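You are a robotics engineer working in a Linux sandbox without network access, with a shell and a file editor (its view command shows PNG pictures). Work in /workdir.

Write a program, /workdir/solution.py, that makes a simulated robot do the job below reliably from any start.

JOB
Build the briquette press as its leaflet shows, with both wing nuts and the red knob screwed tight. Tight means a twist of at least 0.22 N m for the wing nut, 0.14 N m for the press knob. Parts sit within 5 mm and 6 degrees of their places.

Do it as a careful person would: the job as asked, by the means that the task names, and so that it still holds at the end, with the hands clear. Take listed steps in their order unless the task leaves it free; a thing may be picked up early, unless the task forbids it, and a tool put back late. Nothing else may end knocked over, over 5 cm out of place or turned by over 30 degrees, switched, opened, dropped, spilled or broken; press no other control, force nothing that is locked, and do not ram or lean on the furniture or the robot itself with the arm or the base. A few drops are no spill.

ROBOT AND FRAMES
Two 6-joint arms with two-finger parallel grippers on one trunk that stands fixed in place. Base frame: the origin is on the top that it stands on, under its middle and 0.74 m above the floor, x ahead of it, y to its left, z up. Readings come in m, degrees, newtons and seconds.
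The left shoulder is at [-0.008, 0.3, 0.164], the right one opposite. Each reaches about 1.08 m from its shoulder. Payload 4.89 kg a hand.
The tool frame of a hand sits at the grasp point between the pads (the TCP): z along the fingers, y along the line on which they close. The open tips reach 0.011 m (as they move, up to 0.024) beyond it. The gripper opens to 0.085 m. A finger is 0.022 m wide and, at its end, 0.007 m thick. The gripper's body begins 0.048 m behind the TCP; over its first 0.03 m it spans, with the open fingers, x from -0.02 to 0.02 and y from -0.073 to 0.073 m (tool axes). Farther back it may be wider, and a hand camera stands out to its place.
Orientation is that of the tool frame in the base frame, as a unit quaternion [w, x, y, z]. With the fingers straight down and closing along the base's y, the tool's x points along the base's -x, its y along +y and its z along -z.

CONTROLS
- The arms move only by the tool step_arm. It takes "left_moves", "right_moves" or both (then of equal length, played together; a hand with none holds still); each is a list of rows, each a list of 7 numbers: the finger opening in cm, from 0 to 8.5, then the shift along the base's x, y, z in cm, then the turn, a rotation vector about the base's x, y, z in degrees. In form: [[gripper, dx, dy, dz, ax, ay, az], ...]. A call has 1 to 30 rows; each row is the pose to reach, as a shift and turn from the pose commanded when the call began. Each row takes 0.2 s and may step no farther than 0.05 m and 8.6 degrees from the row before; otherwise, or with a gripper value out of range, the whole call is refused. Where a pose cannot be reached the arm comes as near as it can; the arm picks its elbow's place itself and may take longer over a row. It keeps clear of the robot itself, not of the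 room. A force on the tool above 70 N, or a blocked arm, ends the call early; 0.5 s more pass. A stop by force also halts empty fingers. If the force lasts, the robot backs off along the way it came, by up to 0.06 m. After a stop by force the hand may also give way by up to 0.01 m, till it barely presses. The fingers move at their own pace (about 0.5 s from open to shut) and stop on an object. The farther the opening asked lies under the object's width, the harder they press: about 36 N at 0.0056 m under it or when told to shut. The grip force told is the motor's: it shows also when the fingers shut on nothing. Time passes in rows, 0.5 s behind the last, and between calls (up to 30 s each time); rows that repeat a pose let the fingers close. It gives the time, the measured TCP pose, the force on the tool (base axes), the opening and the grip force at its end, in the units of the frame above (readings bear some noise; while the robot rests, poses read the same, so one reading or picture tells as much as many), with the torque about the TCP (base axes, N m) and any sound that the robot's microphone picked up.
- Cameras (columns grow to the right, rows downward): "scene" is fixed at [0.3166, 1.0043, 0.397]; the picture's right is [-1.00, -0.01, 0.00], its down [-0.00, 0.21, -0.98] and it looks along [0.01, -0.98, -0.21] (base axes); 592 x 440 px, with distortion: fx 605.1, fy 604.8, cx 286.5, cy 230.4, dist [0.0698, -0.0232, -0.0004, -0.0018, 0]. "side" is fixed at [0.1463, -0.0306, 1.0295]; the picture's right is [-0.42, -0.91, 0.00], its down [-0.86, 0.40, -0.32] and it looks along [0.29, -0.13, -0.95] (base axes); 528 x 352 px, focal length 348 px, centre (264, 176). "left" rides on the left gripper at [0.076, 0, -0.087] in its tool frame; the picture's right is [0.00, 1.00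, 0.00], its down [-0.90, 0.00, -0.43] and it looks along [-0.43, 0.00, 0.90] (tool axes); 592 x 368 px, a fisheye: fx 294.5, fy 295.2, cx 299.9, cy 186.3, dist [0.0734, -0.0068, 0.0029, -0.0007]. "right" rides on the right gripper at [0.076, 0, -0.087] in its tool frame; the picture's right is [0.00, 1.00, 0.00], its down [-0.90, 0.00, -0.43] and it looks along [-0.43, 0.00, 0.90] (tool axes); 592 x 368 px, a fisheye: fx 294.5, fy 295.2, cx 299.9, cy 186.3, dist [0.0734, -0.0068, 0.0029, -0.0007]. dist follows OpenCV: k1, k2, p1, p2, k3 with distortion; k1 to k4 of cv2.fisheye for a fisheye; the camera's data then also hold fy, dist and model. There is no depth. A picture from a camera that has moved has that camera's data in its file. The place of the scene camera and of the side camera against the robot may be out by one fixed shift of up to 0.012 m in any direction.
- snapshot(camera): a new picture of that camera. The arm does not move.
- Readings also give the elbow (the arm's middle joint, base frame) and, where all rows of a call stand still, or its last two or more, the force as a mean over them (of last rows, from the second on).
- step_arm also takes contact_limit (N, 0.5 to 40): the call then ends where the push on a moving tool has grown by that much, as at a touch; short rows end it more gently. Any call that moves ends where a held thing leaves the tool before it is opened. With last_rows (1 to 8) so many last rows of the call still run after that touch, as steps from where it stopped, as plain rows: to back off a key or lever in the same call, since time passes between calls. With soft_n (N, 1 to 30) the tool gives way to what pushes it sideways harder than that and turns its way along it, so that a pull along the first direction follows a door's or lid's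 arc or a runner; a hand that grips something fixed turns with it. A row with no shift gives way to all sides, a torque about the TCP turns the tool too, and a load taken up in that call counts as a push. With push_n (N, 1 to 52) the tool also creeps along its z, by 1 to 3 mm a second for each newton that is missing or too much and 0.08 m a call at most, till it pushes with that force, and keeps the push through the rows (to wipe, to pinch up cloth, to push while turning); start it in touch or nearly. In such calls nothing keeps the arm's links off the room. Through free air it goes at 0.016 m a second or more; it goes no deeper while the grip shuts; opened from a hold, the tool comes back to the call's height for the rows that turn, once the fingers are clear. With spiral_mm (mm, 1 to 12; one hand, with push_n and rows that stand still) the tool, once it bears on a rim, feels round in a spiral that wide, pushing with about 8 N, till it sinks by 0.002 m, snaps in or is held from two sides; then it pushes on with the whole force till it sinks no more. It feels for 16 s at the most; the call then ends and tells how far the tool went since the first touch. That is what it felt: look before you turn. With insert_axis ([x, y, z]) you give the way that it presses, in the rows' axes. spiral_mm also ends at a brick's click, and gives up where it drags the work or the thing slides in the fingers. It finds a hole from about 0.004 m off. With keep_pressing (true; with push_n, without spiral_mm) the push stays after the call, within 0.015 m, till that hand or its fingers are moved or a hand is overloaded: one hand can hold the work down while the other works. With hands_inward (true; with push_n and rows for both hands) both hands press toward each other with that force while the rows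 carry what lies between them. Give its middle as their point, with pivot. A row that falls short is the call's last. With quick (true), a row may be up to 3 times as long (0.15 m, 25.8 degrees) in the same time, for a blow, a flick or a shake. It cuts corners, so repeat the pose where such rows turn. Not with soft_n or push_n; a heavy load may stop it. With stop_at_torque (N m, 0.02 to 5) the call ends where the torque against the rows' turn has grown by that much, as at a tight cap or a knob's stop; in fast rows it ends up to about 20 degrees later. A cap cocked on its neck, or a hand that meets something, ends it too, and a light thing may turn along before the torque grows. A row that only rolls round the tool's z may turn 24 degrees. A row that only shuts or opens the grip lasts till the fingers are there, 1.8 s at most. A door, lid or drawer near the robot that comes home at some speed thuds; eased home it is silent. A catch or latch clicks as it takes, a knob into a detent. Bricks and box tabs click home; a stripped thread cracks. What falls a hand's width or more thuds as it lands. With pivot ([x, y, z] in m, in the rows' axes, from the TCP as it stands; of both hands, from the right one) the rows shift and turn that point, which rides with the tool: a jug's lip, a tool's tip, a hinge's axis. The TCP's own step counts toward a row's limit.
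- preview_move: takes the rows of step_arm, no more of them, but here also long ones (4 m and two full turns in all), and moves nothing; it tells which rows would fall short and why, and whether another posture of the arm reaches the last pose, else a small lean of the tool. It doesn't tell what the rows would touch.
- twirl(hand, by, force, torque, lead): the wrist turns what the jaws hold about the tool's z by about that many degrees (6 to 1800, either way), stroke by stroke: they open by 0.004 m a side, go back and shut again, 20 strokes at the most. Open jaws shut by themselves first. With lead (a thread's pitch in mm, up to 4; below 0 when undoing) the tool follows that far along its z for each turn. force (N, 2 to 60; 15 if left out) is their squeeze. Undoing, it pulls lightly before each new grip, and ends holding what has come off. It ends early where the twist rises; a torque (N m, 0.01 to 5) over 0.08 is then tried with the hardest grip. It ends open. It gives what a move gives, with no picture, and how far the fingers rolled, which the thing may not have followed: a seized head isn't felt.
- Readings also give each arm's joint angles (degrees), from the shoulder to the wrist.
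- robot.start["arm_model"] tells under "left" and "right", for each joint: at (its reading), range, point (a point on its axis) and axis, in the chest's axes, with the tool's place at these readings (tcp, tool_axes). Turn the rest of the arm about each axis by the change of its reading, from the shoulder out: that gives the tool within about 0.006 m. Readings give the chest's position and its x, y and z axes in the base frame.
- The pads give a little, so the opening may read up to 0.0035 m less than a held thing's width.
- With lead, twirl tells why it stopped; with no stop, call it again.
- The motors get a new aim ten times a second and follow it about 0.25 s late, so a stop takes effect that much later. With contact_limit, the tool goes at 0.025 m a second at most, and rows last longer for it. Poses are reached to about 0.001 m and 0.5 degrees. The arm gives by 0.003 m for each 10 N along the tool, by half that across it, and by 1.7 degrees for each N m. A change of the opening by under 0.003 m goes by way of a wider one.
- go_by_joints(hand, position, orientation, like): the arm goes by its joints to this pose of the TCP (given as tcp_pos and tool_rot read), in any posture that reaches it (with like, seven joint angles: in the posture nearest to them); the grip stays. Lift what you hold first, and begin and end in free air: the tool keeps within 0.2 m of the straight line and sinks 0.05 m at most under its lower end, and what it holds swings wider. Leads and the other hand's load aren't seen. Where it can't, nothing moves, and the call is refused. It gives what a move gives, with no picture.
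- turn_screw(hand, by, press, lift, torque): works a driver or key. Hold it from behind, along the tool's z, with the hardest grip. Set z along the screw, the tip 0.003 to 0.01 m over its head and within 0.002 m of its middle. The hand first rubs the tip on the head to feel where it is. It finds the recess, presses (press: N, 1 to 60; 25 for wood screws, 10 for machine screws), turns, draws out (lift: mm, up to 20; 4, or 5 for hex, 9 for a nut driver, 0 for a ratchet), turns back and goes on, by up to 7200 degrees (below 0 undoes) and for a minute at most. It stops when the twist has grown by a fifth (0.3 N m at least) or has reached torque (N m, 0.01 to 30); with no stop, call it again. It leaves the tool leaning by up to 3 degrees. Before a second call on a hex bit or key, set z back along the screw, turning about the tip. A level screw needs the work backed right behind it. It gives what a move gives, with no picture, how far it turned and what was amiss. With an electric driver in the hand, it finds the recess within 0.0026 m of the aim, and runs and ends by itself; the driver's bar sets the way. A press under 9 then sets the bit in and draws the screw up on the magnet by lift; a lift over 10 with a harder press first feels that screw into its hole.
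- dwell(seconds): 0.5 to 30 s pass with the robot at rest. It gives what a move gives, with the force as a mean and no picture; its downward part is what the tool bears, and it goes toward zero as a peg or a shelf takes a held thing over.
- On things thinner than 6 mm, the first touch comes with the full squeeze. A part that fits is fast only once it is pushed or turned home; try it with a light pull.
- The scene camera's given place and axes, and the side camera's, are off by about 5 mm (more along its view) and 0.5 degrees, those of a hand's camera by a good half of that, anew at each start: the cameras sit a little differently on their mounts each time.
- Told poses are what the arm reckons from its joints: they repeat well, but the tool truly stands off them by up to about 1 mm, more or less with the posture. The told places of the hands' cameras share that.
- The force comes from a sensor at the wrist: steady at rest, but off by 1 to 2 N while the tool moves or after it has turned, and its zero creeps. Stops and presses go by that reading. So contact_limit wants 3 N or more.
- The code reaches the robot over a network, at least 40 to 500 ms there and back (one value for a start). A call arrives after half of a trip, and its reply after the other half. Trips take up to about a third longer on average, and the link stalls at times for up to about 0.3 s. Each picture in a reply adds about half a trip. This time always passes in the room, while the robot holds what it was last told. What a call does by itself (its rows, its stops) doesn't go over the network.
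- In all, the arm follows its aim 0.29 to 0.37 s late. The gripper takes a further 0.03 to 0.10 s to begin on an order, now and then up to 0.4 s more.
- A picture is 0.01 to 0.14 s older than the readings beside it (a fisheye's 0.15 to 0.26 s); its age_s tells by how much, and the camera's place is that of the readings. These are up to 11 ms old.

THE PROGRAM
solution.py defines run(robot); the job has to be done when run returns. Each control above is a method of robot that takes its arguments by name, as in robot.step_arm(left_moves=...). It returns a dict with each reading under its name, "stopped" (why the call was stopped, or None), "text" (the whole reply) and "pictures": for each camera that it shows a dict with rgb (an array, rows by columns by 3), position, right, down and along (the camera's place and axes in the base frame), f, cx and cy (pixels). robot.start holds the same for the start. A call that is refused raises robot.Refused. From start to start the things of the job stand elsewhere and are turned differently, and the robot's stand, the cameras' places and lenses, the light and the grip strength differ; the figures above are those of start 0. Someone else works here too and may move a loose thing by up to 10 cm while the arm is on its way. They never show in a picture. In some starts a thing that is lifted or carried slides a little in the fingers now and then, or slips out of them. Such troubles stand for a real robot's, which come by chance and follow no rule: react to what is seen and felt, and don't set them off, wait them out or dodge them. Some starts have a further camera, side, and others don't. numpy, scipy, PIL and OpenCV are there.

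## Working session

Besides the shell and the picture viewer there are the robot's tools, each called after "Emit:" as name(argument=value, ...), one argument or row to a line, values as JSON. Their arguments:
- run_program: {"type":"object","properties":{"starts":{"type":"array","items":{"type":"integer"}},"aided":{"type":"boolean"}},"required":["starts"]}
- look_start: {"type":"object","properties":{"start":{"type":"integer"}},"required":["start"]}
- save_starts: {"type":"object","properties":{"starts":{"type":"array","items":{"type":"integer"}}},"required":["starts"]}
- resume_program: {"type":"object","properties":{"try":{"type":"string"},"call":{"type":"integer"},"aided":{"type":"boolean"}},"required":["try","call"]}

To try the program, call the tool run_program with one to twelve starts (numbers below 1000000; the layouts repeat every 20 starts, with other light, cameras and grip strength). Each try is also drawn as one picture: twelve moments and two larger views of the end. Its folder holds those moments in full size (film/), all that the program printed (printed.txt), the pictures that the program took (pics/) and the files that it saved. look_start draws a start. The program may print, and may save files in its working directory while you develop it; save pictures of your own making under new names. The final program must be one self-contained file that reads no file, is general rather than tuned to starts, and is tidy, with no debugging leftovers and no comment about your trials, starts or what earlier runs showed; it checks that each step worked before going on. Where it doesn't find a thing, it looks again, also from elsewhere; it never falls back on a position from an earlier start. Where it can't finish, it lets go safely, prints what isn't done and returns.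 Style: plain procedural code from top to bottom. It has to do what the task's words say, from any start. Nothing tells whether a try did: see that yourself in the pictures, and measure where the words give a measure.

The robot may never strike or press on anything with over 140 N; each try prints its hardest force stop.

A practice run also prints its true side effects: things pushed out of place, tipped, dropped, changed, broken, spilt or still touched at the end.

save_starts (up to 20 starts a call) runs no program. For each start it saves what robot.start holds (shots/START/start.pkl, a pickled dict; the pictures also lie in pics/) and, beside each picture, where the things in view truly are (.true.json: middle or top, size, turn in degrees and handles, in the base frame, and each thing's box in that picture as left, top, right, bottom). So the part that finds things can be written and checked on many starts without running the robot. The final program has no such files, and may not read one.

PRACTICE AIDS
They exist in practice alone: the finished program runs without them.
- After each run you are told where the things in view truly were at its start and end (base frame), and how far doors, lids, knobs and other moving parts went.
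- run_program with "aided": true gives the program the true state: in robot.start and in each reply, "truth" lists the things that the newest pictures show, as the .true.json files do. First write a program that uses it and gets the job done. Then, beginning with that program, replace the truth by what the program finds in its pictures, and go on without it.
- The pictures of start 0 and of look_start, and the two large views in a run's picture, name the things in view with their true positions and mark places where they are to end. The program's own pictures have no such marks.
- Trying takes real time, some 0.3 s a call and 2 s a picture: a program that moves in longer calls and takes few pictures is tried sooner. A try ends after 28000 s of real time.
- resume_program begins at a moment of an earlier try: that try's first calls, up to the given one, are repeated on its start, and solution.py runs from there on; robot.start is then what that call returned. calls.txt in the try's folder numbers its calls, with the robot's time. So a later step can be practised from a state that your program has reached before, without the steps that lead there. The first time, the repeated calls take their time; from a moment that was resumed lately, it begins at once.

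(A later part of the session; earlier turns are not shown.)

```bash
cd /workdir && ls && wc -l src/* && cat build.sh && cat src/1_*.py src/2_*.py
```

```text
a.py
ba.py
build.sh
cam.py
col.py
crop.py
dev.py
ed.py
exp.py
layouts.py
lib0.py
meas.pkl
meas.py
pics
runs
sheet.py
shots
show.py
solution.py
src
start0
t_bar.py
t_close.py
t_disc.py
t_load.py
t_noise.py
t_nut.py
t_pipe.py
t_plan.py
t_shelf.py
t_shelf2.py
t_show.py
t_survey.py
t_sv.py
t_wing.py
tail.py
v
z2.py
zoom.py
  275 src/1_geometry.py
  373 src/2_seeing.py
  119 src/3_room.py
  152 src/4_planning.py
  312 src/5_moving.py
  209 src/6_handling.py
  144 src/7_job.py
 1584 total
#!/bin/sh
cd /workdir; cat src/[1-8]_*.py > solution.py; [ "$1" = final ] || cat ${1:-tail.py} >> solution.py; python -c "import ast;ast.parse(open('solution.py').read())"
"""Builds the briquette press in the order of its leaflet.

The hand cameras find the parts by colour and outline. Each part is looked at again before it
is gripped, while it is held over its place, and after it has been let go.
Poses are 4 x 4 matrices in the base frame. Lengths are in metres and angles in degrees;
the shape tables alone are in millimetres.
"""
from itertools import islice, product

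import cv2
import numpy as np
from numpy.linalg import inv, norm
from scipy.ndimage import maximum_filter1d
from scipy.spatial import cKDTree
from scipy.spatial.transform import Rotation

MM = 0.001
UP = np.array([0.0, 0.0, 1.0])


# ---------------------------------------------------------------- poses

def shift(x=0.0, y=0.0, z=0.0):
    pose = np.eye(4)
    pose[:3, 3] = x, y, z
    return pose


def turn(x=0.0, y=0.0, z=0.0):
    """The turn by a rotation vector."""
    pose = np.eye(4)
    pose[:3, :3] = cv2.Rodrigues(np.radians([x, y, z]).astype(float))[0]
    return pose


def turn_about(point, vector):
    return shift(*point) @ turn(*vector) @ shift(*-np.asarray(point))


def turn_between(first, second):
    """The rotation vector that takes the first pose to the second."""
    return Rotation.from_matrix(second[:3, :3] @ first[:3, :3].T).as_rotvec(degrees=True)


def apply(pose, points):
    return np.asarray(points) @ pose[:3, :3].T + pose[:3, 3]


def wrap(angle):
    return (angle + 180) % 360 - 180


def lean_of(direction):
    """The rotation vector that takes the vertical to this direction."""
    axis = np.cross(UP, direction)
    return axis / max(norm(axis), 1e-9) * np.degrees(np.arctan2(norm(axis), direction[2]))


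def tilt_of(pose):
    return np.degrees(np.arccos(np.clip(pose[2, 2], -1, 1)))


def yaw_of(pose):
    """The turn about the vertical that is left when the pose's lean is taken out."""
    level = turn(*-lean_of(pose[:3, 2])) @ pose
    return np.degrees(np.arctan2(level[1, 0], level[0, 0]))


# ---------------------------------------------------------------- solids

def circle(centre, radius, spacing):
    """Points on a level circle, and its tangents there."""
    angles = np.linspace(0, 2 * np.pi, max(12, int(2 * np.pi * radius / spacing)), endpoint=False)
    outward = np.c_[np.cos(angles), np.sin(angles), 0 * angles]
    return centre + radius * outward, np.cross(UP, outward)


def segment(start, end, spacing):
    """Points inside a straight edge, and its tangents there."""
    along = np.subtract(end, start)
    count = max(2, int(norm(along) / spacing))
    shares = (np.arange(count)[:, None] + 1) / (count + 1)
    return start + shares * along, np.tile(along / norm(along), (count, 1))


def cylinder(radius, bottom, top, x=0, rims=(True, True)):
    """An upright cylinder; rims tells whether its lower and upper rim show as edges."""
    radius, bottom, top, x = radius * MM, bottom * MM, top * MM, x * MM
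    levels = np.linspace(bottom, top, 2 + int((top - bottom) / 0.008))
    return {"radius": radius, "x": x, "axis": 2, "span": (bottom, top),
            "planes": np.array([[0, 0, -1, -bottom], [0, 0, 1, top]]),
            "edges": [circle([x, 0, z], radius, 0.003) for z, shows in zip((bottom, top), rims) if shows],
            "skin": np.vstack([circle([x, 0, z], radius, 0.008)[0] for z in levels])}


def prism(corners, half_width, y=0):
    """A convex outline in x and z, drawn out along y."""
    corners = np.array(corners) * MM
    span = (y - half_width) * MM, (y + half_width) * MM
    planes, edges, skin = [[0, -1, 0, -span[0]], [0, 1, 0, span[1]]], [], []
    for first, second in zip(corners, np.roll(corners, -1, axis=0)):
        normal = np.array([second[1] - first[1], first[0] - second[0]]) / norm(second - first)
        normal *= np.sign(normal @ (first - corners.mean(axis=0)))
        planes.append([normal[0], 0, normal[1], normal @ first])
        edges.append(segment([first[0], span[0], first[1]], [first[0], span[1], first[1]], 0.004))
        edges += [segment([first[0], side, first[1]], [second[0], side, second[1]], 0.005) for side in span]
        skin += [[x, side, z]
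                 for x, z in np.linspace(first, second, 1 + int(norm(second - first) / 0.007), endpoint=False)
                 for side in np.linspace(*span, 2 + min(int(half_width / 4), 10))]
    return {"axis": 1, "span": span, "planes": np.array(planes), "edges": edges, "skin": np.array(skin)}


def box(half_length, half_width, bottom, top, x=0, y=0):
    left, right = x - half_length, x + half_length
    return prism([(left, bottom), (right, bottom), (right, top), (left, top)], half_width, y)


def mirrored(corners, half_width):
    return [prism([(side * x, z) for x, z in corners], half_width) for side in (1, -1)]


def distance_to_solids(solids, points):
    """Signed distance of points, given in the solids' own frame."""
    nearest = np.full(points.shape[:-1], np.inf)
    for solid in solids:
        if "radius" in solid:
            across = np.hypot(points[..., 0] - solid["x"], points[..., 1]) - solid["radius"]
        else:
            across = (points @ solid["planes"][2:, :3].T - solid["planes"][2:, 3]).max(axis=-1)
        coordinate = points[..., solid["axis"]]
        along = np.maximum(solid["span"][0] - coordinate, coordinate - solid["span"][1])
        outside = np.hypot(np.maximum(across, 0), np.maximum(along, 0))
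        nearest = np.minimum(nearest, outside + np.minimum(np.maximum(across, along), 0))
    return nearest


def blocks_sight(solid, points, eye):
    """Which of the lines from the points to the eye pass through the solid."""
    graze = 0.0003
    rays = eye - points
    rates = rays @ solid["planes"][:, :3].T + 1e-12
    crossings = (solid["planes"][:, 3] - graze - points @ solid["planes"][:, :3].T) / rates
    enter = np.where(rates < 0, crossings, 0).max(axis=1, initial=0)
    leave = np.where(rates > 0, crossings, 1).min(axis=1, initial=1)
    if "radius" in solid:
        offsets = points[:, :2] - [solid["x"], 0]
        squares = (rays[:, :2] ** 2).sum(axis=1) + 1e-12
        closest = -(offsets * rays[:, :2]).sum(axis=1) / squares
        excess = ((offsets ** 2).sum(axis=1) - (solid["radius"] - graze) ** 2) / squares
        half_chord = np.sqrt(np.maximum(closest ** 2 - excess, 0))
        enter, leave = np.maximum(enter, closest - half_chord), np.minimum(leave, closest + half_chord)
    return enter < leave


def is_inside(form, points):
    inside = distance_to_solids(form["solids"], points) < 0
    for x, radius, _, dark in form["holes"]:
        if not dark:
            inside &= np.hypot(points[..., 0] - x * MM, points[..., 1]) > radius * MM
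    return inside


def shape(solids, colour=None, holes=()):
    """Solids with what is needed to see and avoid them. A hole is (x, radius, z, dark inside)."""
    skin = np.vstack([solid["skin"] for solid in solids])
    low, high = skin.min(axis=0), skin.max(axis=0)
    form = {"solids": solids, "colour": colour, "holes": holes, "skin": skin,
            "round": all("radius" in solid for solid in solids),
            "middle": (low + high) / 2, "reach": norm(high - low) / 2}
    if colour:
        axes = [np.linspace(a + 1.5 * MM, b - 1.5 * MM, 9) for a, b in zip(low, high)]
        grid = np.stack(np.meshgrid(*axes), axis=-1).reshape(-1, 3)
        form["core"] = grid[is_inside(form, grid)]
    return form


# Each shape stands on its origin, with its length along x.
BORES = (-64, 0, 64)
POSTS = (-114, 114)
SLOTS = (-44, 0, 44)
WING = [(7.5, 3.3), (15.8, 6.4), (21, 15.5), (20.8, 23.5), (17.2, 26.1), (11.8, 24.3), (7.2, 13)]
LEAFLET = [(4, 68), (220, 68), (220, 350), (150, 350)]
SHAPES = {
    "base": shape([box(135, 42, 0, 24)] + [cylinder(9, 24, 89, x) for x in POSTS]
                  + [cylinder(3.9, 89, 108, x) for x in POSTS], "green", [(x, 5.5, 24, True) for x in BORES]),
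    "pin": shape([cylinder(5, 4, 96, rims=(True, False)), cylinder(3, 0, 100, rims=(False, True))], "grey"),
    "disc": shape([cylinder(17.9, 1.6, 13.7), cylinder(16, 0, 14.4, rims=(False, False)),
                   cylinder(16.1, 16, 16.2, rims=(False, True))], "white", [(0, 5.6, 14.4, True)]),
    "pipe": shape([cylinder(20.5, 0, 75, rims=(True, False))], "grey", [(0, 18.6, 75, True)]),
    "plate": shape([box(132, 29, 0, 10)], "blue",
                   [(x, 21.7, 10, False) for x in BORES] + [(x, 5, 10, False) for x in POSTS]),
    "nut": shape([cylinder(9, 0, 13.8)] + mirrored(WING, 2.4), "brass", [(0, 4.1, 13.8, True)]),
    "plunger": shape([cylinder(17, 0, 100), cylinder(6, 100, 108, rims=(True, False)),
                      cylinder(3.5, 108, 112, rims=(False, False))], "beech"),
    "bar": shape([box(88, 18, 0, 22), cylinder(3.9, 22, 31)], "mahogany"),
    "knob": shape([cylinder(11, 0, 18), cylinder(21, 18, 30), cylinder(15, 30, 35.5, rims=(False, False)),
                   cylinder(8, 35.5, 39, rims=(False, False))], "red"),
    "rack": shape([box(65, 22, 0, 35)], "pine"),
    "rest": shape([box(92, 7, 0, 12)] + [box(6, 38, 0, 12, x) for x in (-92, 92)]),
    "shelf": shape([box(110, 800, 54, 68, x=110), {**prism(LEAFLET, 800), "edges": []}]),
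}
# The leaflet's steps: the part, its places along the base, the heights of its foot where it is
# seated and where it first meets the assembly (all in mm), and the loose part that it goes onto.
STEPS = [("pin", BORES, 4, 24, None), ("disc", BORES, 24, 104, "pin"), ("pipe", BORES, 24, 104, None),
         ("plate", (0,), 89, 108, None), ("nut", POSTS, 99, 108, None), ("plunger", BORES, 40, 104, "pin"),
         ("bar", (0,), 140, 152, "plunger"), ("knob", (0,), 162, 171, "bar")]
SEATS = [{"kind": kind, "pose": shift(x * MM, 0, foot * MM), "entry": entry * MM, "onto": onto}
         for kind, places, foot, entry, onto in STEPS for x in places]


def distance_to(thing, points):
    return distance_to_solids(thing["shape"]["solids"], apply(inv(thing["pose"]), points))


def middle_of(thing):
    return apply(thing["pose"], thing["shape"]["middle"])


def top_of(thing):
    return apply(thing["pose"], 2 * thing["shape"]["middle"])


def skin_of(thing):
    return apply(thing["pose"], thing["shape"]["skin"])


def new_thing(kind, pose):
    return {"kind": kind, "shape": SHAPES[kind], "pose": pose, "seat": None}


def resting(kind, height=0.0, roll=0, spin=0):
    """The pose of a part that rests at a height, spun about its own axis and then rolled about x."""
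    pose = turn(x=roll) @ turn(z=spin) @ shift(z=-SHAPES[kind]["middle"][2])
    return shift(z=height - apply(pose, SHAPES[kind]["skin"])[:, 2].min()) @ pose


def move_all(things, motion):
    for thing in things:
        thing["pose"] = motion @ thing["pose"]


def of_kind(things, kind):
    return [thing for thing in things if thing["kind"] == kind]


def without(things, *left_out):
    return [thing for thing in things if not any(thing is other for other in left_out)]


# ---------------------------------------------------------------- the hand's own shape

DOWN = turn(y=180)
HAND_FRAME = DOWN @ turn(z=90)
HAND_SHAPES = {}
FINGER_SOLIDS = 8


def tip_length(opening):
    """How far the fingertips reach beyond the TCP: they swing forward as they close."""
    return np.sqrt(0.057 ** 2 - (opening / 2 - 0.0052) ** 2) - 0.0323


def hand_at(tool, opening):
    """The gripper and its camera, as a thing."""
    gap = round(opening / MM)
    if gap not in HAND_SHAPES:
        pad, tip = gap / 2, -tip_length(gap * MM) / MM
        HAND_SHAPES[gap] = shape(
            mirrored([(pad, tip), (pad + 7.5, tip), (pad + 7.5, tip + 38), (pad, tip + 38)], 11)
            + mirrored([(pad + 7, tip + 8), (pad + 14, tip + 18), (pad + 17, tip + 40), (pad + 7, tip + 40)], 8)
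            + mirrored([(pad + 1, tip + 39), (pad + 14, tip + 37), (pad + 31, tip + 45), (pad / 5 + 64, 70),
                        (pad / 5 + 62, 92), (7, 80)], 14)
            + mirrored([(pad + 1, tip + 41), (pad + 13, tip + 38), (pad + 15, tip + 48), (20, 80), (7, 76)], 19.5)
            + [box(30, 20, 48, 78), cylinder(44, 76, 150), box(25, 32, 78, 125, y=72)])
    return {"kind": "hand", "shape": HAND_SHAPES[gap], "pose": tool @ HAND_FRAME}


# ---------------------------------------------------------------- pictures

# Ranges of hue, saturation and lightness, as logarithms relative to the bench's own colour.
COLOURS = {
    "bench": ((-0.09, 0.08), (-0.22, 0.25), (-1.5, 1.0)),
    "green": ((0.5, 9.0), (-9.0, -0.2), (-2.0, 2.0)),
    "blue": ((-0.6, 0.4), (-9.0, -0.95), (-2.0, 2.0)),
    "red": ((-9.0, -0.55), (-0.3, 9.0), (-3.0, 2.0)),
    "brass": ((0.33, 9.0), (-0.15, 9.0), (-2.0, 2.0)),
    "beech": ((0.06, 0.33), (0.08, 0.7), (-1.5, 1.0)),
    "pine": ((0.05, 0.3), (-0.25, 0.3), (-1.0, 1.0)),
    "mahogany": ((-0.5, -0.09), (0.05, 0.9), (-2.0, 0.5)),
    "grey": ((-0.25, 0.25), (-0.95, -0.15), (-3.0, 2.0)),
    "white": ((-0.2, 0.2), (-0.9, -0.25), (0.2, 2.0)),
}
# The share of a part's outline that usually shows as edges, where that is less than most of it.
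USUAL_EDGES = {"pin": 0.6, "nut": 0.55, "plunger": 0.7}
UNLIKELY, LIKELY, SURE = 0.25, 0.6, 0.85


def make_view(picture, mount, hand):
    """A hand camera's picture with its colours put relative to the bench."""
    rgb = picture["rgb"].astype(np.float32) + 4
    red, green, blue = cv2.split(np.log(cv2.GaussianBlur(rgb, (0, 0), 0.8)))
    warm, yellow = red - green, green - blue
    wood = (warm > 0.13) & (warm < 0.45) & (yellow > 0.15) & (yellow < 0.55) & (green > np.log(45))
    if wood.sum() < 500:
        wood[:] = True
    bench = [np.median(channel[wood]) for channel in (warm, yellow, green)]
    warm, yellow = warm - bench[0], yellow - bench[1]
    rgb /= np.exp([bench[2] + bench[0], bench[2], bench[2] - bench[1]])
    detail = rgb @ np.float32([[1 / 3, 1.5, 0], [1 / 3, -1.5, 1.5], [1 / 3, 0, -1.5]])
    detail = np.dstack([cv2.GaussianBlur(detail[..., k], (0, 0), blur) for k, blur in enumerate((0.6, 1.0, 1.0))])
    told = shift(*picture["position"])
    axes = np.column_stack([picture["right"], picture["down"], picture["along"]])
    told[:3, :3] = Rotation.from_matrix(axes).as_matrix()
    view = {"told": told, "camera": told @ mount, "hand": hand, "dist": picture["dist"],
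            "focal": np.array([picture["f"], picture["fy"]]),
            "centre": np.array([picture["cx"], picture["cy"]]) - 0.5,
            "tones": np.dstack([yellow - 1.15 * warm, yellow + warm, green - bench[2]]),
< truncated lines 368-411 >
...hing, eye)
            for solid in thing["shape"]["solids"][:FINGER_SOLIDS]:
                seen[close] &= ~blocks_sight(solid, local, local_eye)
    return seen


# ---------------------------------------------------------------- fitting outlines

def outline(thing, view, others):
    """The visible edge points of a thing, their tangents, and which of them bound a dark hole."""
    eye = apply(inv(thing["pose"]), view["camera"][:3, 3])
    edges = []
    for solid in thing["shape"]["solids"]:
        edges += [(*edge, False) for edge in solid["edges"]]
        bottom, top = solid["span"]
        if "radius" in solid and top - bottom > 0.006:
            bearing = np.arctan2(eye[1], eye[0] - solid["x"])
            spread = np.arccos(min(1, solid["radius"] / np.hypot(eye[1], eye[0] - solid["x"])))
            for angle in (bearing - spread, bearing + spread) if spread else ():
                x, y = solid["x"] + solid["radius"] * np.cos(angle), solid["radius"] * np.sin(angle)
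                edges.append((*segment([x, y, bottom], [x, y, top], 0.004), False))
    for x, radius, z, dark in thing["shape"]["holes"]:
        edges.append((*circle([x * MM, 0, z * MM], radius * MM, 0.003), dark))
    points = apply(thing["pose"], np.vstack([edge[0] for edge in edges]))
    tangents = np.vstack([edge[1] for edge in edges]) @ thing["pose"][:3, :3].T
    dark = np.concatenate([np.full(len(edge[0]), edge[2]) for edge in edges])
    seen = in_sight(view, points, [thing] + without(others, thing))
    return points[seen], tangents[seen], dark[seen]


def picture_normals(view, points, tangents):
    pixels = project(view, points)
    along = project(view, points + 1e-4 * tangents) - pixels
    along /= norm(along, axis=-1, keepdims=True) + 1e-12
    return pixels, along[..., ::-1] * [1, -1]


def match_edges(thing, view, others, reach):
    """Seeks the picture's edge within reach pixels of each point of the outline.

    Gives the points, how many pixels off the edges lie, how strong they are, and by how many
    pixels each point moves towards its edge per metre along x, y and z.
    """
    points, tangents, dark = outline(thing, view, others)
    if not len(points):
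        return points, np.zeros(0), np.zeros(0), points
    pixels, normals = picture_normals(view, points, tangents)
    steps = np.arange(-reach - 1, reach + 1.01, 0.5)
    lines = pixels[:, None] + normals[:, None] * steps[:, None]
    aside = (normals[:, ::-1] * [1, -1])[:, None]
    profiles = np.mean([sample(view["detail"], lines + k * aside, cv2.INTER_CUBIC) for k in (-1.2, 0, 1.2)], axis=0)
    slopes, steps = profiles[:, 2:] - profiles[:, :-2], steps[2:-2]
    contrast = norm(slopes, axis=2)
    contrast[dark] *= slopes[dark][..., 0] < 0
    before, here, after = contrast[:, :-2], contrast[:, 1:-1], contrast[:, 2:]
    peaks = here * ((here >= before) & (here > after))
    best = np.arange(len(points)), np.argmax(np.sqrt(peaks) * np.exp(-0.7 * (steps / reach) ** 2), axis=1)
    between = (before[best] - after[best]) / (before[best] - 2 * here[best] + after[best] - 1e-9)
    gains = [((project(view, points + step) - pixels) * normals).sum(axis=1) for step in 1e-4 * np.eye(3)]
    return points, steps[best[1]] + 0.25 * np.clip(between, -1, 1), peaks[best], np.column_stack(gains) / 1e-4


def motion_gains(points, gains, pose):
    """Pixels moved per metre along, and per degree about, the axes of the pose."""
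    turning = np.radians(np.cross(points - pose[:3, 3], gains))
    return np.hstack([gains @ pose[:3, :3], turning @ pose[:3, :3]])


def nudge(motion):
    return shift(*motion[:3]) @ turn(*motion[3:])


# How far a fit may be expected to move a thing: along x, y, z, then about x, y, z.
STANDING = np.array([0.003, 0.003, 0, 0, 0, 3])
SWAYING = np.array([0.001, 0.001, 0, 1, 1, 0])
FREE = np.array([0.003, 0.003, 0.003, 3, 3, 3])
FIXED = np.zeros(6)
CAMERA_PLAY = np.array([0.001, 0.001, 0.001, 0.1, 0.1, 0.1])


def fit(groups, views, others, play=STANDING, reaches=(4, 3, 2), axes=np.eye(4), camera_play=FIXED):
    """Moves each group of things as one, and if asked the camera on its mount, till the
    outlines lie on the pictures' edges."""
    motions = np.zeros((len(groups) + 1, 6))
    everything = sum(groups, []) + without(others, *sum(groups, []))
    for reach in reaches:
        normal_matrix, pull = np.eye(motions.size), -motions.ravel()
        pivots = [shift(*middle_of(group[0]) - axes[:3, 3]) @ axes for group in groups]
        for index, group in enumerate(groups):
            columns = np.r_[6 * index:6 * index + 6, motions.size - 6:motions.size]
            for thing, view in product(group, views):
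                points, offsets, contrast, gains = match_edges(thing, view, everything, reach)
                weights = np.clip(contrast / 0.05, 0, 1) ** 2 / (1 + (3 * offsets / reach) ** 2)
                rows = np.hstack([motion_gains(points, gains, pivots[index]) * play,
                                  -motion_gains(points, gains, view["camera"]) * camera_play])
                normal_matrix[np.ix_(columns, columns)] += rows.T @ (rows * weights[:, None])
                pull[columns] += rows.T @ (weights * offsets)
        steps = np.linalg.solve(normal_matrix, pull).reshape(-1, 6)
        motions += steps
        for group, pivot, step in zip(groups, pivots, steps):
            move_all(group, pivot @ nudge(step * play) @ inv(pivot))
        for view in views:
            view["camera"] = view["camera"] @ nudge(steps[-1] * camera_play)


def edge_shares(thing, views, others, motions):
    """For each small motion of a thing, the share of its outline that then lies along edges."""
    total, count = np.zeros(len(motions)), 2
    for view in views:
        points, tangents, _ = outline(thing, view, others)
        if len(points):
            every = 1 + len(points) * len(motions) * len(views) // 200000
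            moved = points[::every] @ motions[:, :3, :3].transpose(0, 2, 1) + motions[:, None, :3, 3]
            pixels, normals = project(view, moved), picture_normals(view, points, tangents)[1][::every]
            normals *= max(1.2, MM * view["focal"][0] / norm(middle_of(thing) - view["camera"][:3, 3]))
            across, along = [norm(sample(view["detail"], pixels + step) - sample(view["detail"], pixels - step), axis=2)
                             for step in (normals, normals[:, ::-1] * [1, -1])]
            total += every * np.clip((across - 2 * along - 0.015) / 0.05, 0, 1).sum(axis=1)
            count += every * len(normals)
    return total / count


def slides(thing, span, turns, axes=np.eye(4)):
    """Motions of a thing in the x-y plane of the axes, with so many steps of turn about their z."""
    pivot = shift(*middle_of(thing) - axes[:3, 3]) @ axes
    angles = np.arange(-turns, turns + 1) * np.degrees(0.0018 / thing["shape"]["reach"])
    if thing["shape"]["round"] and abs(thing["pose"][:3, 2] @ axes[:3, 2]) > 0.99:
        angles, span = [0], 2 * span
    steps = np.arange(-span, span + 1e-6, 0.0015)
    shifts = np.array([shift(x, y) for x, y in product(steps, steps)])
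    return pivot @ np.vstack([shifts @ turn(z=angle) for angle in angles]) @ inv(pivot)


def best_slide(thing, views, others):
    """The small motion on the bench that brings the thing's outline onto the most edges."""
    motions = slides(thing, 0.009, 3)
    travelled = norm((motions @ thing["pose"])[:, :3, 3] - thing["pose"][:3, 3], axis=1)
    return motions[(edge_shares(thing, views, others, motions) - 10 * travelled / len(views)).argmax()]


def times_seen(thing, views, others):
    """In how many of the views a thing should show, counting one that shows half of it as half."""
    core = apply(thing["pose"], thing["shape"]["core"])
    return sum(in_sight(view, core, without(others, thing)).mean() for view in views)


def colour_share(thing, views, others):
    """The share of a thing's visible body that has its colour."""
    coloured = []
    core = apply(thing["pose"], thing["shape"]["core"])
    for view in views:
        pixels = project(view, core[in_sight(view, core, without(others, thing))]).round().astype(int)
        coloured += list(colour_mask(view, thing["shape"]["colour"])[pixels[:, 1], pixels[:, 0]])
    return sum(coloured) / (len(coloured) + 2)


def edge_share(thing, views, others):
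    return edge_shares(thing, views, others, np.eye(4)[None])[0]


def likeness(thing, views, others):
    """How well the pictures agree that the thing is where it is thought to be; about 1 if it is."""
    edges = edge_share(thing, views, others) / USUAL_EDGES.get(thing["kind"], 0.8)
    return edges * min(1, colour_share(thing, views, others) / 0.5)


def pin_down(thing, views, others):
    """Corrects the pose of a thing that is within a centimetre of it; tells whether it is there."""
    thing["pose"] = best_slide(thing, views, others) @ thing["pose"]
    fit([[thing]], views, others)
    return likeness(thing, views, others) > LIKELY


def find_lean(thing, views, others):
    """Lets a thing lean where the views show clearly that it does not lie flat."""
    leaning = dict(thing)
    fit([[leaning]], views, without(others, thing), FREE, reaches=(8, 6, 4, 3, 2))
    misfits = []
    for guess in (thing, leaning):
        offsets = np.concatenate([match_edges(guess, view, without(others, thing), 3)[1] for view in views])
        misfits.append(np.minimum(abs(offsets), 1.5).sum() / (len(offsets) + 1))
    if misfits[1] < 0.8 * misfits[0] and norm(turn_between(thing["pose"], leaning["pose"])[:2]) > 2:
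        thing["pose"] = leaning["pose"]


# ---------------------------------------------------------------- searching the bench

CELL = 0.003
AREA = np.stack(np.meshgrid(np.arange(0.0, 0.66, CELL), np.arange(-0.58, 0.36, CELL), indexing="ij"), axis=-1)
LEVELS = np.arange(0.005, 0.22, 0.008)


def area_at(height):
    return np.dstack([AREA, np.full(AREA.shape[:2], height)])


def colour_votes(views, colour, height):
    """For each cell of the area, the share of the views that see this colour at this height."""
    votes, voters = 0, 0.3
    for view in views:
        if height not in view["levels"]:
            pixels = project(view, area_at(height)).astype(np.float32)
            view["levels"][height] = pixels, in_frame(view, pixels) & (sample(view["open"], pixels) > 0.5)
        pixels, valid = view["levels"][height]
        votes, voters = votes + valid * sample(colour_mask(view, colour), pixels), voters + valid
    return (votes / voters).astype(np.float32)


def candidates(kind, views, stance, others):
    """Poses of a part in this stance, the likeliest first: its colour fills it and ends around it."""
    form = SHAPES[kind]
    yaws = np.arange(0, 360, 4 if form["reach"] > 0.065 else 10)
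    if abs(stance[2, 2]) > 0.99:
        yaws = yaws[yaws < (1 if form["round"] else 180)]
    heights = apply(stance, form["core"])[:, 2]
    levels = LEVELS[(LEVELS > heights.min() - MM) & (LEVELS < heights.max() + MM)][::-1]
    levels = levels[::1 + len(levels) // 6]
    votes = [colour_votes(views, form["colour"], level) ** 2 for level in levels]
    half = int(form["reach"] / CELL) + 5
    offsets = CELL * np.arange(-half, half + 1)
    grid = np.stack(np.meshgrid(offsets, offsets, levels, indexing="ij"), axis=-1)
    weights = levels - levels.min() + 0.02
    scores = []
    for yaw in yaws:
        local = apply(inv(turn(z=yaw) @ stance), grid)
        inside = weights * is_inside(form, local)
        around = weights * (abs(distance_to_solids(form["solids"], local) - 0.007) < 0.005)
        kernel = inside / (inside.sum() + 1e-9) - around / around.sum()
        scores.append(sum(cv2.filter2D(vote, -1, kernel[..., k], borderType=cv2.BORDER_REPLICATE)
                          for k, vote in enumerate(votes)))
    score, best_yaw = np.max(scores, axis=0), np.argmax(scores, axis=0)
    for shelf in of_kind(others, "shelf"):
        score[distance_to(shelf, area_at(0.07)) < 0] *= 0.3
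    for clutter in of_kind(others, "clutter"):
        score[cKDTree(skin_of(clutter)[:, :2]).query(AREA, distance_upper_bound=0.01)[0] < 0.01] *= 0.3
    while score.max() > 0.08:
        cell = np.unravel_index(score.argmax(), score.shape)
        yield shift(*AREA[cell]) @ turn(z=yaws[best_yaw[cell]]) @ stance
        score[norm(AREA - AREA[cell], axis=2) < max(0.02, form["reach"] / 3)] = 0


def overlaps(thing, others):
    core = apply(thing["pose"], thing["shape"]["core"])
    return any(is_inside(other["shape"], apply(inv(other["pose"]), core)).mean() > 0.3 for other in others)


def find(kind, count, views, others, stances):
    """Up to count parts of a kind in the views, apart from the things that are already known."""
    rated = []
    for stance in stances:
        guesses = (new_thing(kind, pose) for pose in candidates(kind, views, stance, others))
        for thing in islice((guess for guess in guesses if not overlaps(guess, others)), 30):
            sure = [other for rating, other in rated if rating > SURE]
            if len(sure) == count:
                return sure
            if pin_down(thing, views, others + sure) and not overlaps(thing, sure):
                rated.append((likeness(thing, views, others + sure), thing))
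    found = []
    for _, thing in sorted(rated, key=lambda entry: -entry[0]):
        if len(found) < count and not overlaps(thing, others + found):
            found.append(thing)
    return found


def find_shelf(views):
    """The shelf behind the parts, sought just before the leaflet that stands on it."""
    paper = (colour_votes(views, "white", 0.068) > 0.55).astype(np.uint8)
    paper = cv2.morphologyEx(paper, cv2.MORPH_OPEN, np.ones((1, 25), np.uint8))
    columns = np.flatnonzero(paper.any(axis=0))
    if len(columns) < 60:
        return []
    shelf = new_thing("shelf", shift(np.median(AREA[paper.argmax(axis=0)[columns], columns, 0]) - 0.01))
    shifts = np.array([shift(x * MM) for x in range(-9, 10)])
    move_all([shelf], shifts[edge_shares(shelf, views, [], shifts).argmax()])
    return [shelf]


def find_clutter(views, things):
    """Where no view shows bare bench and no known thing stands, something low is taken to lie."""
    covered = cv2.morphologyEx((colour_votes(views, "bench", LEVELS[0]) < 0.1).astype(np.uint8),
                               cv2.MORPH_OPEN, np.ones((3, 3), np.uint8))
    heights = np.minimum(0.04, 2.5 * CELL * cv2.distanceTransform(covered, cv2.DIST_L2, 3))
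    tops = np.dstack([AREA, heights])[::2, ::2][covered[::2, ::2] > 0]
    for thing in things:
        tops = tops[distance_to(thing, tops * [1, 1, 0] + 0.012 * UP) > 0.012]
    tops = tops[sum(in_sight(view, tops * [1, 1, 0], things) for view in views) >= 2]
    form = {"solids": [], "holes": (), "skin": np.vstack([tops, tops * [1, 1, 0.3]]), "middle": np.zeros(3), "reach": 1}
    return {"kind": "clutter", "shape": form, "pose": np.eye(4), "seat": None}
```

```bash
cd /workdir && cat src/3_*.py src/4_*.py
```

```text
# ---------------------------------------------------------------- room to move

UPPER_ARM, FOREARM, WRIST_LINK, TOOL_LENGTH = 0.425, 0.392, 0.1, 0.242
MOST_ROLL = 170
TRUNK = np.array([[0, 0, 0.04, 0.065], [0, 0.04, 0.12, 0.05], [0, -0.04, 0.12, 0.05]])
CARRYING_ROOM = 0.012


def posture(hand, tool):
    """How the arm stands for this tool pose: whether it reaches it, its wrist's roll, and its
    links before and behind the elbow as balls (x, y, z, radius)."""
    root, offset = hand["root"], hand["offset"]
    wrist = apply(tool, [0, 0, -TOOL_LENGTH])
    x, y, _ = wrist - root
    heading = np.arctan2(y, x) - np.arcsin(np.clip(offset / np.hypot(x, y), -1, 1))
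    ahead = np.array([np.cos(heading), np.sin(heading), 0])
    aside = np.cross(UP, ahead)
    outward = np.cross(tool[:3, 2], aside)
    outward /= norm(outward) + 1e-9
    bend = wrist - WRIST_LINK * outward
    far, high = (bend - root) @ ahead, (bend - root)[2]
    span = np.clip(np.hypot(far, high), 0.135, 0.8)
    pitch = np.arctan2(high, far) + np.arccos((UPPER_ARM ** 2 + span ** 2 - FOREARM ** 2) / (2 * UPPER_ARM * span))
    elbow = root + UPPER_ARM * (np.cos(pitch) * ahead + np.sin(pitch) * UP)
    aside *= offset
    near_links = [(root - 0.15 * UP, root, 0.075), (root, root + 1.15 * aside, 0.066),
                  (root + aside, elbow + aside, 0.046)]
    far_links = [(elbow, bend - aside, 0.04), (bend - 1.2 * aside, bend, 0.05),
                 (bend - 0.02 * outward, wrist, 0.05), (wrist, wrist + 0.06 * tool[:3, 2], 0.042)]
    near, far = [np.vstack([np.linspace([*start, radius], [*end, radius], 2 + int(norm(end - start) / 0.03))
                            for start, end, radius in links]) for links in (near_links, far_links)]
    roll = np.degrees(np.arctan2(np.cross(outward, tool[:3, 0]) @ tool[:3, 2], -outward @ tool[:3, 0]))
    return {"reaches": far > 0.06 and 0.135 < span < 0.8 and abs(roll) < MOST_ROLL, "roll": roll, "near": near, "far": far}


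def roll_at(hand, tool):
    return posture(hand, tool)["roll"]


def gap(mover, things, most=0.03):
    """The least distance between one thing and the others, counted up to most."""
    middle, reach = middle_of(mover), mover["shape"]["reach"] + most
    for thing in things:
        if thing["kind"] == "shelf":
            most = min(most, distance_to(thing, skin_of(mover)).min())
        elif norm(middle_of(thing) - middle) < reach + thing["shape"]["reach"]:
            skin = skin_of(thing)
            most = distance_to(mover, skin[norm(skin - middle, axis=1) < reach]).min(initial=most)
    return most


def gap_to_links(thing, balls):
    return (distance_to(thing, balls[:, :3]) - balls[:, 3]).min() - 0.01


def room_at(hand, tool, opening, things, load=None):
    """The room left around the arm, the hand and what it holds; below zero where they collide."""
    arm = posture(hand, tool)
    if not arm["reaches"]:
        return -1
    movers = [hand_at(tool, opening)]
    if load:
        movers.append({**load["part"], "pose": tool @ inv(load["grasp"])})
    behind_pads = np.vstack([solid["skin"] for solid in movers[0]["shape"]["solids"][4:]])
    gaps = [apply(movers[0]["pose"], behind_pads)[:, 2].min(), (arm["far"][:, 2] - arm["far"][:, 3]).min() - 0.04]
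    body = hand["body"]
    gaps += [min(gap(mover, things), gap_to_links(mover, np.vstack([arm["near"], body]))) for mover in movers]
    gaps.append((norm(arm["far"][:, None, :3] - body[:, :3], axis=2) - arm["far"][:, 3:] - body[:, 3]).min() - 0.01)
    lowest_link = gaps[1] + 0.01
    return min(gaps + [gap_to_links(thing, arm["far"]) for thing in things
                       if middle_of(thing)[2] + thing["shape"]["reach"] > lowest_link])


def room_above(hand, tool, opening, things):
    """The least room on the way straight down to a tool pose."""
    room = np.inf
    for height in (0, 0.02, 0.045, 0.08):
        room = min(room, room_at(hand, shift(z=height) @ tool, opening, things))
        if room < 0:
            break
    return room


def glide(hand, start, end, stride=0.04, swing=8.0):
    """Poses on the straight way between two tool poses, turning the way that the wrist can."""
    leans = [lean_of(-pose[:3, 2]) for pose in (start, end)]
    yaw = yaw_of(start @ DOWN)
    change = wrap(yaw_of(end @ DOWN) - yaw)
    change += 360 * round((roll_at(hand, end) - roll_at(hand, start) - change) / 360)
    count = 1 + int(max(norm(end[:3, 3] - start[:3, 3]) / stride, (abs(change) + norm(leans[1] - leans[0])) / swing))
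    return [shift(*start[:3, 3] + share * (end[:3, 3] - start[:3, 3]))
            @ turn(*leans[0] + share * (leans[1] - leans[0])) @ turn(z=yaw + share * change) @ DOWN
            for share in np.arange(1, count + 1) / count]


def raised_to(tool, height):
    return shift(z=max(0, height - tool[2, 3])) @ tool


def route(hand, goal, things):
    """The corners of a way for a load that rises once, and no sooner or higher than it must."""
    start = hand["tool"]
    lowest = min(start[2, 3] + 0.02, goal[2, 3])
    ends = [shift(z=lowest - pose[2, 3]) @ pose for pose in (start, goal)]
    track = ends[:1] + glide(hand, *ends, stride=0.02)
    heights = []
    for tool in track:
        rooms = {}
        for height in np.arange(lowest, lowest + 0.3, 0.015):
            rooms[height] = room_at(hand, raised_to(tool, height), hand["width"], things, hand["load"])
            if rooms[height] > CARRYING_ROOM:
                break
        heights.append(max(rooms, key=lambda height: rooms[height] - 0.02 * height))
    heights = maximum_filter1d(heights, 3)
    heights = np.minimum(np.maximum.accumulate(heights), np.maximum.accumulate(np.maximum(heights, goal[2, 3])[::-1])[::-1])
    bends = [0, *np.flatnonzero(abs(np.diff(heights, 2)) > MM) + 1, -1]
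    return [raised_to(track[index], heights[index]) for index in bends] + [goal]


# ---------------------------------------------------------------- choosing grips

# A grip is (width, turn about the part's axis, height of the gripped point, how far the
# fingertips reach past that point, lowest height that they may reach), in mm on the part.
GRIPS = {
    "pin": [(10, 90, 85, 14, 35)],
    "disc": [(36, 90, 8, 4.5, 2)],
    "pipe": [(41, 90, 58, 14, 2)],
    "plate": [(58, 0, 5, 11, -8)],
    "nut": [(18, spin, 8, 5.5, 2) for spin in (0, 15, -15)] + [(41.5, spin, 19, 8, 2) for spin in (90, 72, 108)],
    "plunger": [(34, 90, 85, 15, 64)],
    "bar": [(36, 0, 13, 10, 2)] + [(8, spin, 28, 4.5, 23.5) for spin in (90, 75, 105, 0)],
    "knob": [(42, 90, 24, 14, 2)],
}
# The rolls and spins in which a part may lie after a fall, and how many of it the press has.
FALLEN = {"pin": [(90, 0)], "disc": [(90, 0)], "pipe": [(90, 0)], "plate": [], "plunger": [(90, 0)],
          "nut": [(120, 0), (90, 18), (90, -18), (180, 0)], "bar": [(90, 0)], "knob": [(60, 0), (180, 0)]}
COUNTS = {"knob": 1, "plunger": 3, "bar": 1, "disc": 3, "pipe": 3, "nut": 2, "plate": 1, "pin": 3}
REVERSIBLE = ("pin", "disc", "pipe")
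# The twist in N m to which the threaded parts are tightened.
TWISTS = {"nut": 0.34, "knob": 0.22}
PITCH, THREAD_LENGTH = 0.00125, 0.008
PAD_HALF_WIDTH = 0.011
FINGER_SLACK = 0.011
LEAST_ROOM, AMPLE_ROOM = 0.002, 0.01
MOST_LEAN = 66


def alike(kind, pose):
    """The poses in which a part looks the same as in this one."""
    flips = (0, 180) if kind in REVERSIBLE and tilt_of(pose) > 30 else (0,)
    middle = SHAPES[kind]["middle"] * UP
    return [pose @ turn(z=spin) @ turn_about(middle, [flip, 0, 0])
            for spin in range(0, 360, 10 if SHAPES[kind]["round"] else 180) for flip in flips]


def grasp_for(grip, lean, kind, pose):
    """The tool's pose on a part, leaning about the line on which the fingers close, with the
    pads as far on as the surface under the part allows. None where that gives no hold."""
    _, spin, height, depth, floor = grip
    frame = turn(z=spin) @ shift(z=height * MM) @ turn(y=lean) @ DOWN
    placed = pose @ frame
    if abs(placed[2, 1]) > 0.15 + 0.15 * abs(pose[2, 2]) or tilt_of(placed @ DOWN) > MOST_LEAN:
        return None
    ground = apply(pose, SHAPES[kind]["skin"])[:, 2].min() + 1.5 * MM
    across = np.arange(-8, 9) * MM
    past = np.full(len(across), depth * MM)
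    for upward, above in ((frame[2], (height - floor) * MM), (placed[2], placed[2, 3] - ground)):
        if upward[2] < -0.2:
            past = np.minimum(past, (above + upward[0] * across - PAD_HALF_WIDTH * abs(upward[0])) / -upward[2])
    hold = np.minimum(past, PAD_HALF_WIDTH - abs(across)) - 0.05 * abs(across)
    best = hold.argmax()
    return frame @ shift(across[best], 0, past[best] - tip_length(grip[0] * MM)) if hold[best] > 1.5 * MM else None


def roomiest(hand, options, opening, things):
    """Of options that each have a tool pose and a cost, the cheapest once lack of room is counted."""
    best = None
    for option in sorted(options, key=lambda entry: entry["cost"]):
        if best and option["cost"] >= best["cost"]:
            break
        if any(np.allclose(option["tool"], failed, atol=0.02) for failed in hand["no good"]):
            continue
        room = room_above(hand, option["tool"], opening, things)
        cost = option["cost"] + 8 * max(0, 1 - room / AMPLE_ROOM)
        if room > LEAST_ROOM and (not best or cost < best["cost"]):
            best = {**option, "cost": cost}
    return best


def turning_cost(hand, first, second):
    roll = roll_at(hand, second)
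    return abs(roll - roll_at(hand, first)) / 150 + abs(roll) / 300


def picks(hand, part, things, leans):
    """For each of the part's grips and each lean, the best way to take hold of it, if any."""
    kind = part["kind"]
    for lean, grip in product(leans, GRIPS[kind]):
        width, firm = grip[0] * MM, grip[0] == GRIPS[kind][0][0]
        drawbacks = 6 * (not firm) + (grip[1] % 90 > 0) + 2 * hand["parked"]
        options = []
        for pose in alike(kind, part["pose"]):
            grasp = grasp_for(grip, lean, kind, pose)
            if grasp is not None:
                tool = pose @ grasp
                cost = turning_cost(hand, hand["tool"], tool) + 20 * abs(tool[2, 1]) + tilt_of(tool @ DOWN) / 10
                options.append({"hand": hand, "part": part, "variant": inv(part["pose"]) @ pose, "grasp": grasp,
                                "tool": tool, "width": width, "firm": firm, "cost": cost + drawbacks})
        pick = roomiest(hand, options, width + FINGER_SLACK, without(things, part))
        if pick:
            yield pick


def with_placing(pick, goals, things):
    """The pick, completed by the best of these poses for the part, each given with a cost."""
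    hand = pick["hand"]
    options = [{"goal": goal, "tool": goal @ pick["grasp"], "cost": cost} for cost, goal in goals]
    options = [option for option in options
               if abs(option["tool"][2, 1]) < 0.1 and tilt_of(option["tool"] @ DOWN) < MOST_LEAN]
    for option in options:
        option["cost"] += (turning_cost(hand, pick["tool"], option["tool"]) + tilt_of(option["tool"] @ DOWN) ** 2 / 600
                           + 10 * norm((option["tool"] - pick["tool"])[:2, 3]))
    placing = roomiest(hand, options, pick["width"] + FINGER_SLACK, without(things, pick["part"]))
    return placing and {**pick, "goal": placing["goal"], "cost": pick["cost"] + placing["cost"]}


def cheapest(plans):
    return min(filter(None, plans), key=lambda plan: plan["cost"], default=None)


def plan_fitting(hands, parts, place, things):
    """The best way to take one of these parts straight to a place on the assembly."""
    kind = parts[0]["kind"]
    goals = [(0, place @ turn(z=spin)) for spin in range(0, 360, 180 if kind in ("plate", "bar") else 10)]
    for leans in ([0],) if kind in TWISTS else ([0], [-10, 10, -20, 20, -30, 30], [-40, 40, -50, 50, -60, 60]):
        plan = cheapest(with_placing(pick, goals, things) for hand, part in product(hands, parts)
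                        for pick in picks(hand, part, things, leans) if pick["firm"])
        if plan:
            return plan
    return None


def free_places(part, roll, things):
    """Poses, each with a cost, in which the part could rest on bare bench with room around it."""
    others = without(things, part)
    nearest = cKDTree(np.vstack([skin_of(thing)[:, :2] for thing in others if thing["kind"] != "shelf"]))
    shelf_edge, base = of_kind(things, "shelf")[0]["pose"][0, 3], of_kind(things, "base")[0]
    stance, places = resting(part["kind"], 0, roll), []
    for spot, yaw in product(AREA[48:-40:8, 64:-56:8].reshape(-1, 2), range(0, 360, 30)):
        pose = shift(*spot) @ turn(z=yaw) @ stance
        footprint = apply(pose, part["shape"]["skin"][::5])
        room = min(nearest.query(footprint[:, :2])[0].min(), shelf_edge - 0.03 - footprint[:, 0].max(),
                   distance_to(base, footprint).min() - 0.03)
        if room > 0.022:
            places.append((100 * max(0, 0.05 - room), pose))
    return sorted(places, key=lambda place: place[0] + 10 * norm((place[1] - part["pose"])[:2, 3]))[:500]


def plan_shifting(hands, parts, things):
    """The best way to put one of these parts down upright, or else on its side, in a free place."""
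    for roll, leans in ((0, range(-60, 61, 10)), (90, (-150, -135, -120, -90, 90, 120, 135, 150))):
        for part in parts if roll or parts[0]["kind"] != "pin" else ():
            places = free_places(part, roll, things)
            best_first = sorted((pick for hand in hands for pick in picks(hand, part, things, leans)),
                                key=lambda pick: pick["cost"])
            plan = cheapest(islice(filter(None, (with_placing(pick, places, things) for pick in best_first)), 4))
            if plan:
                return plan
    return None
```

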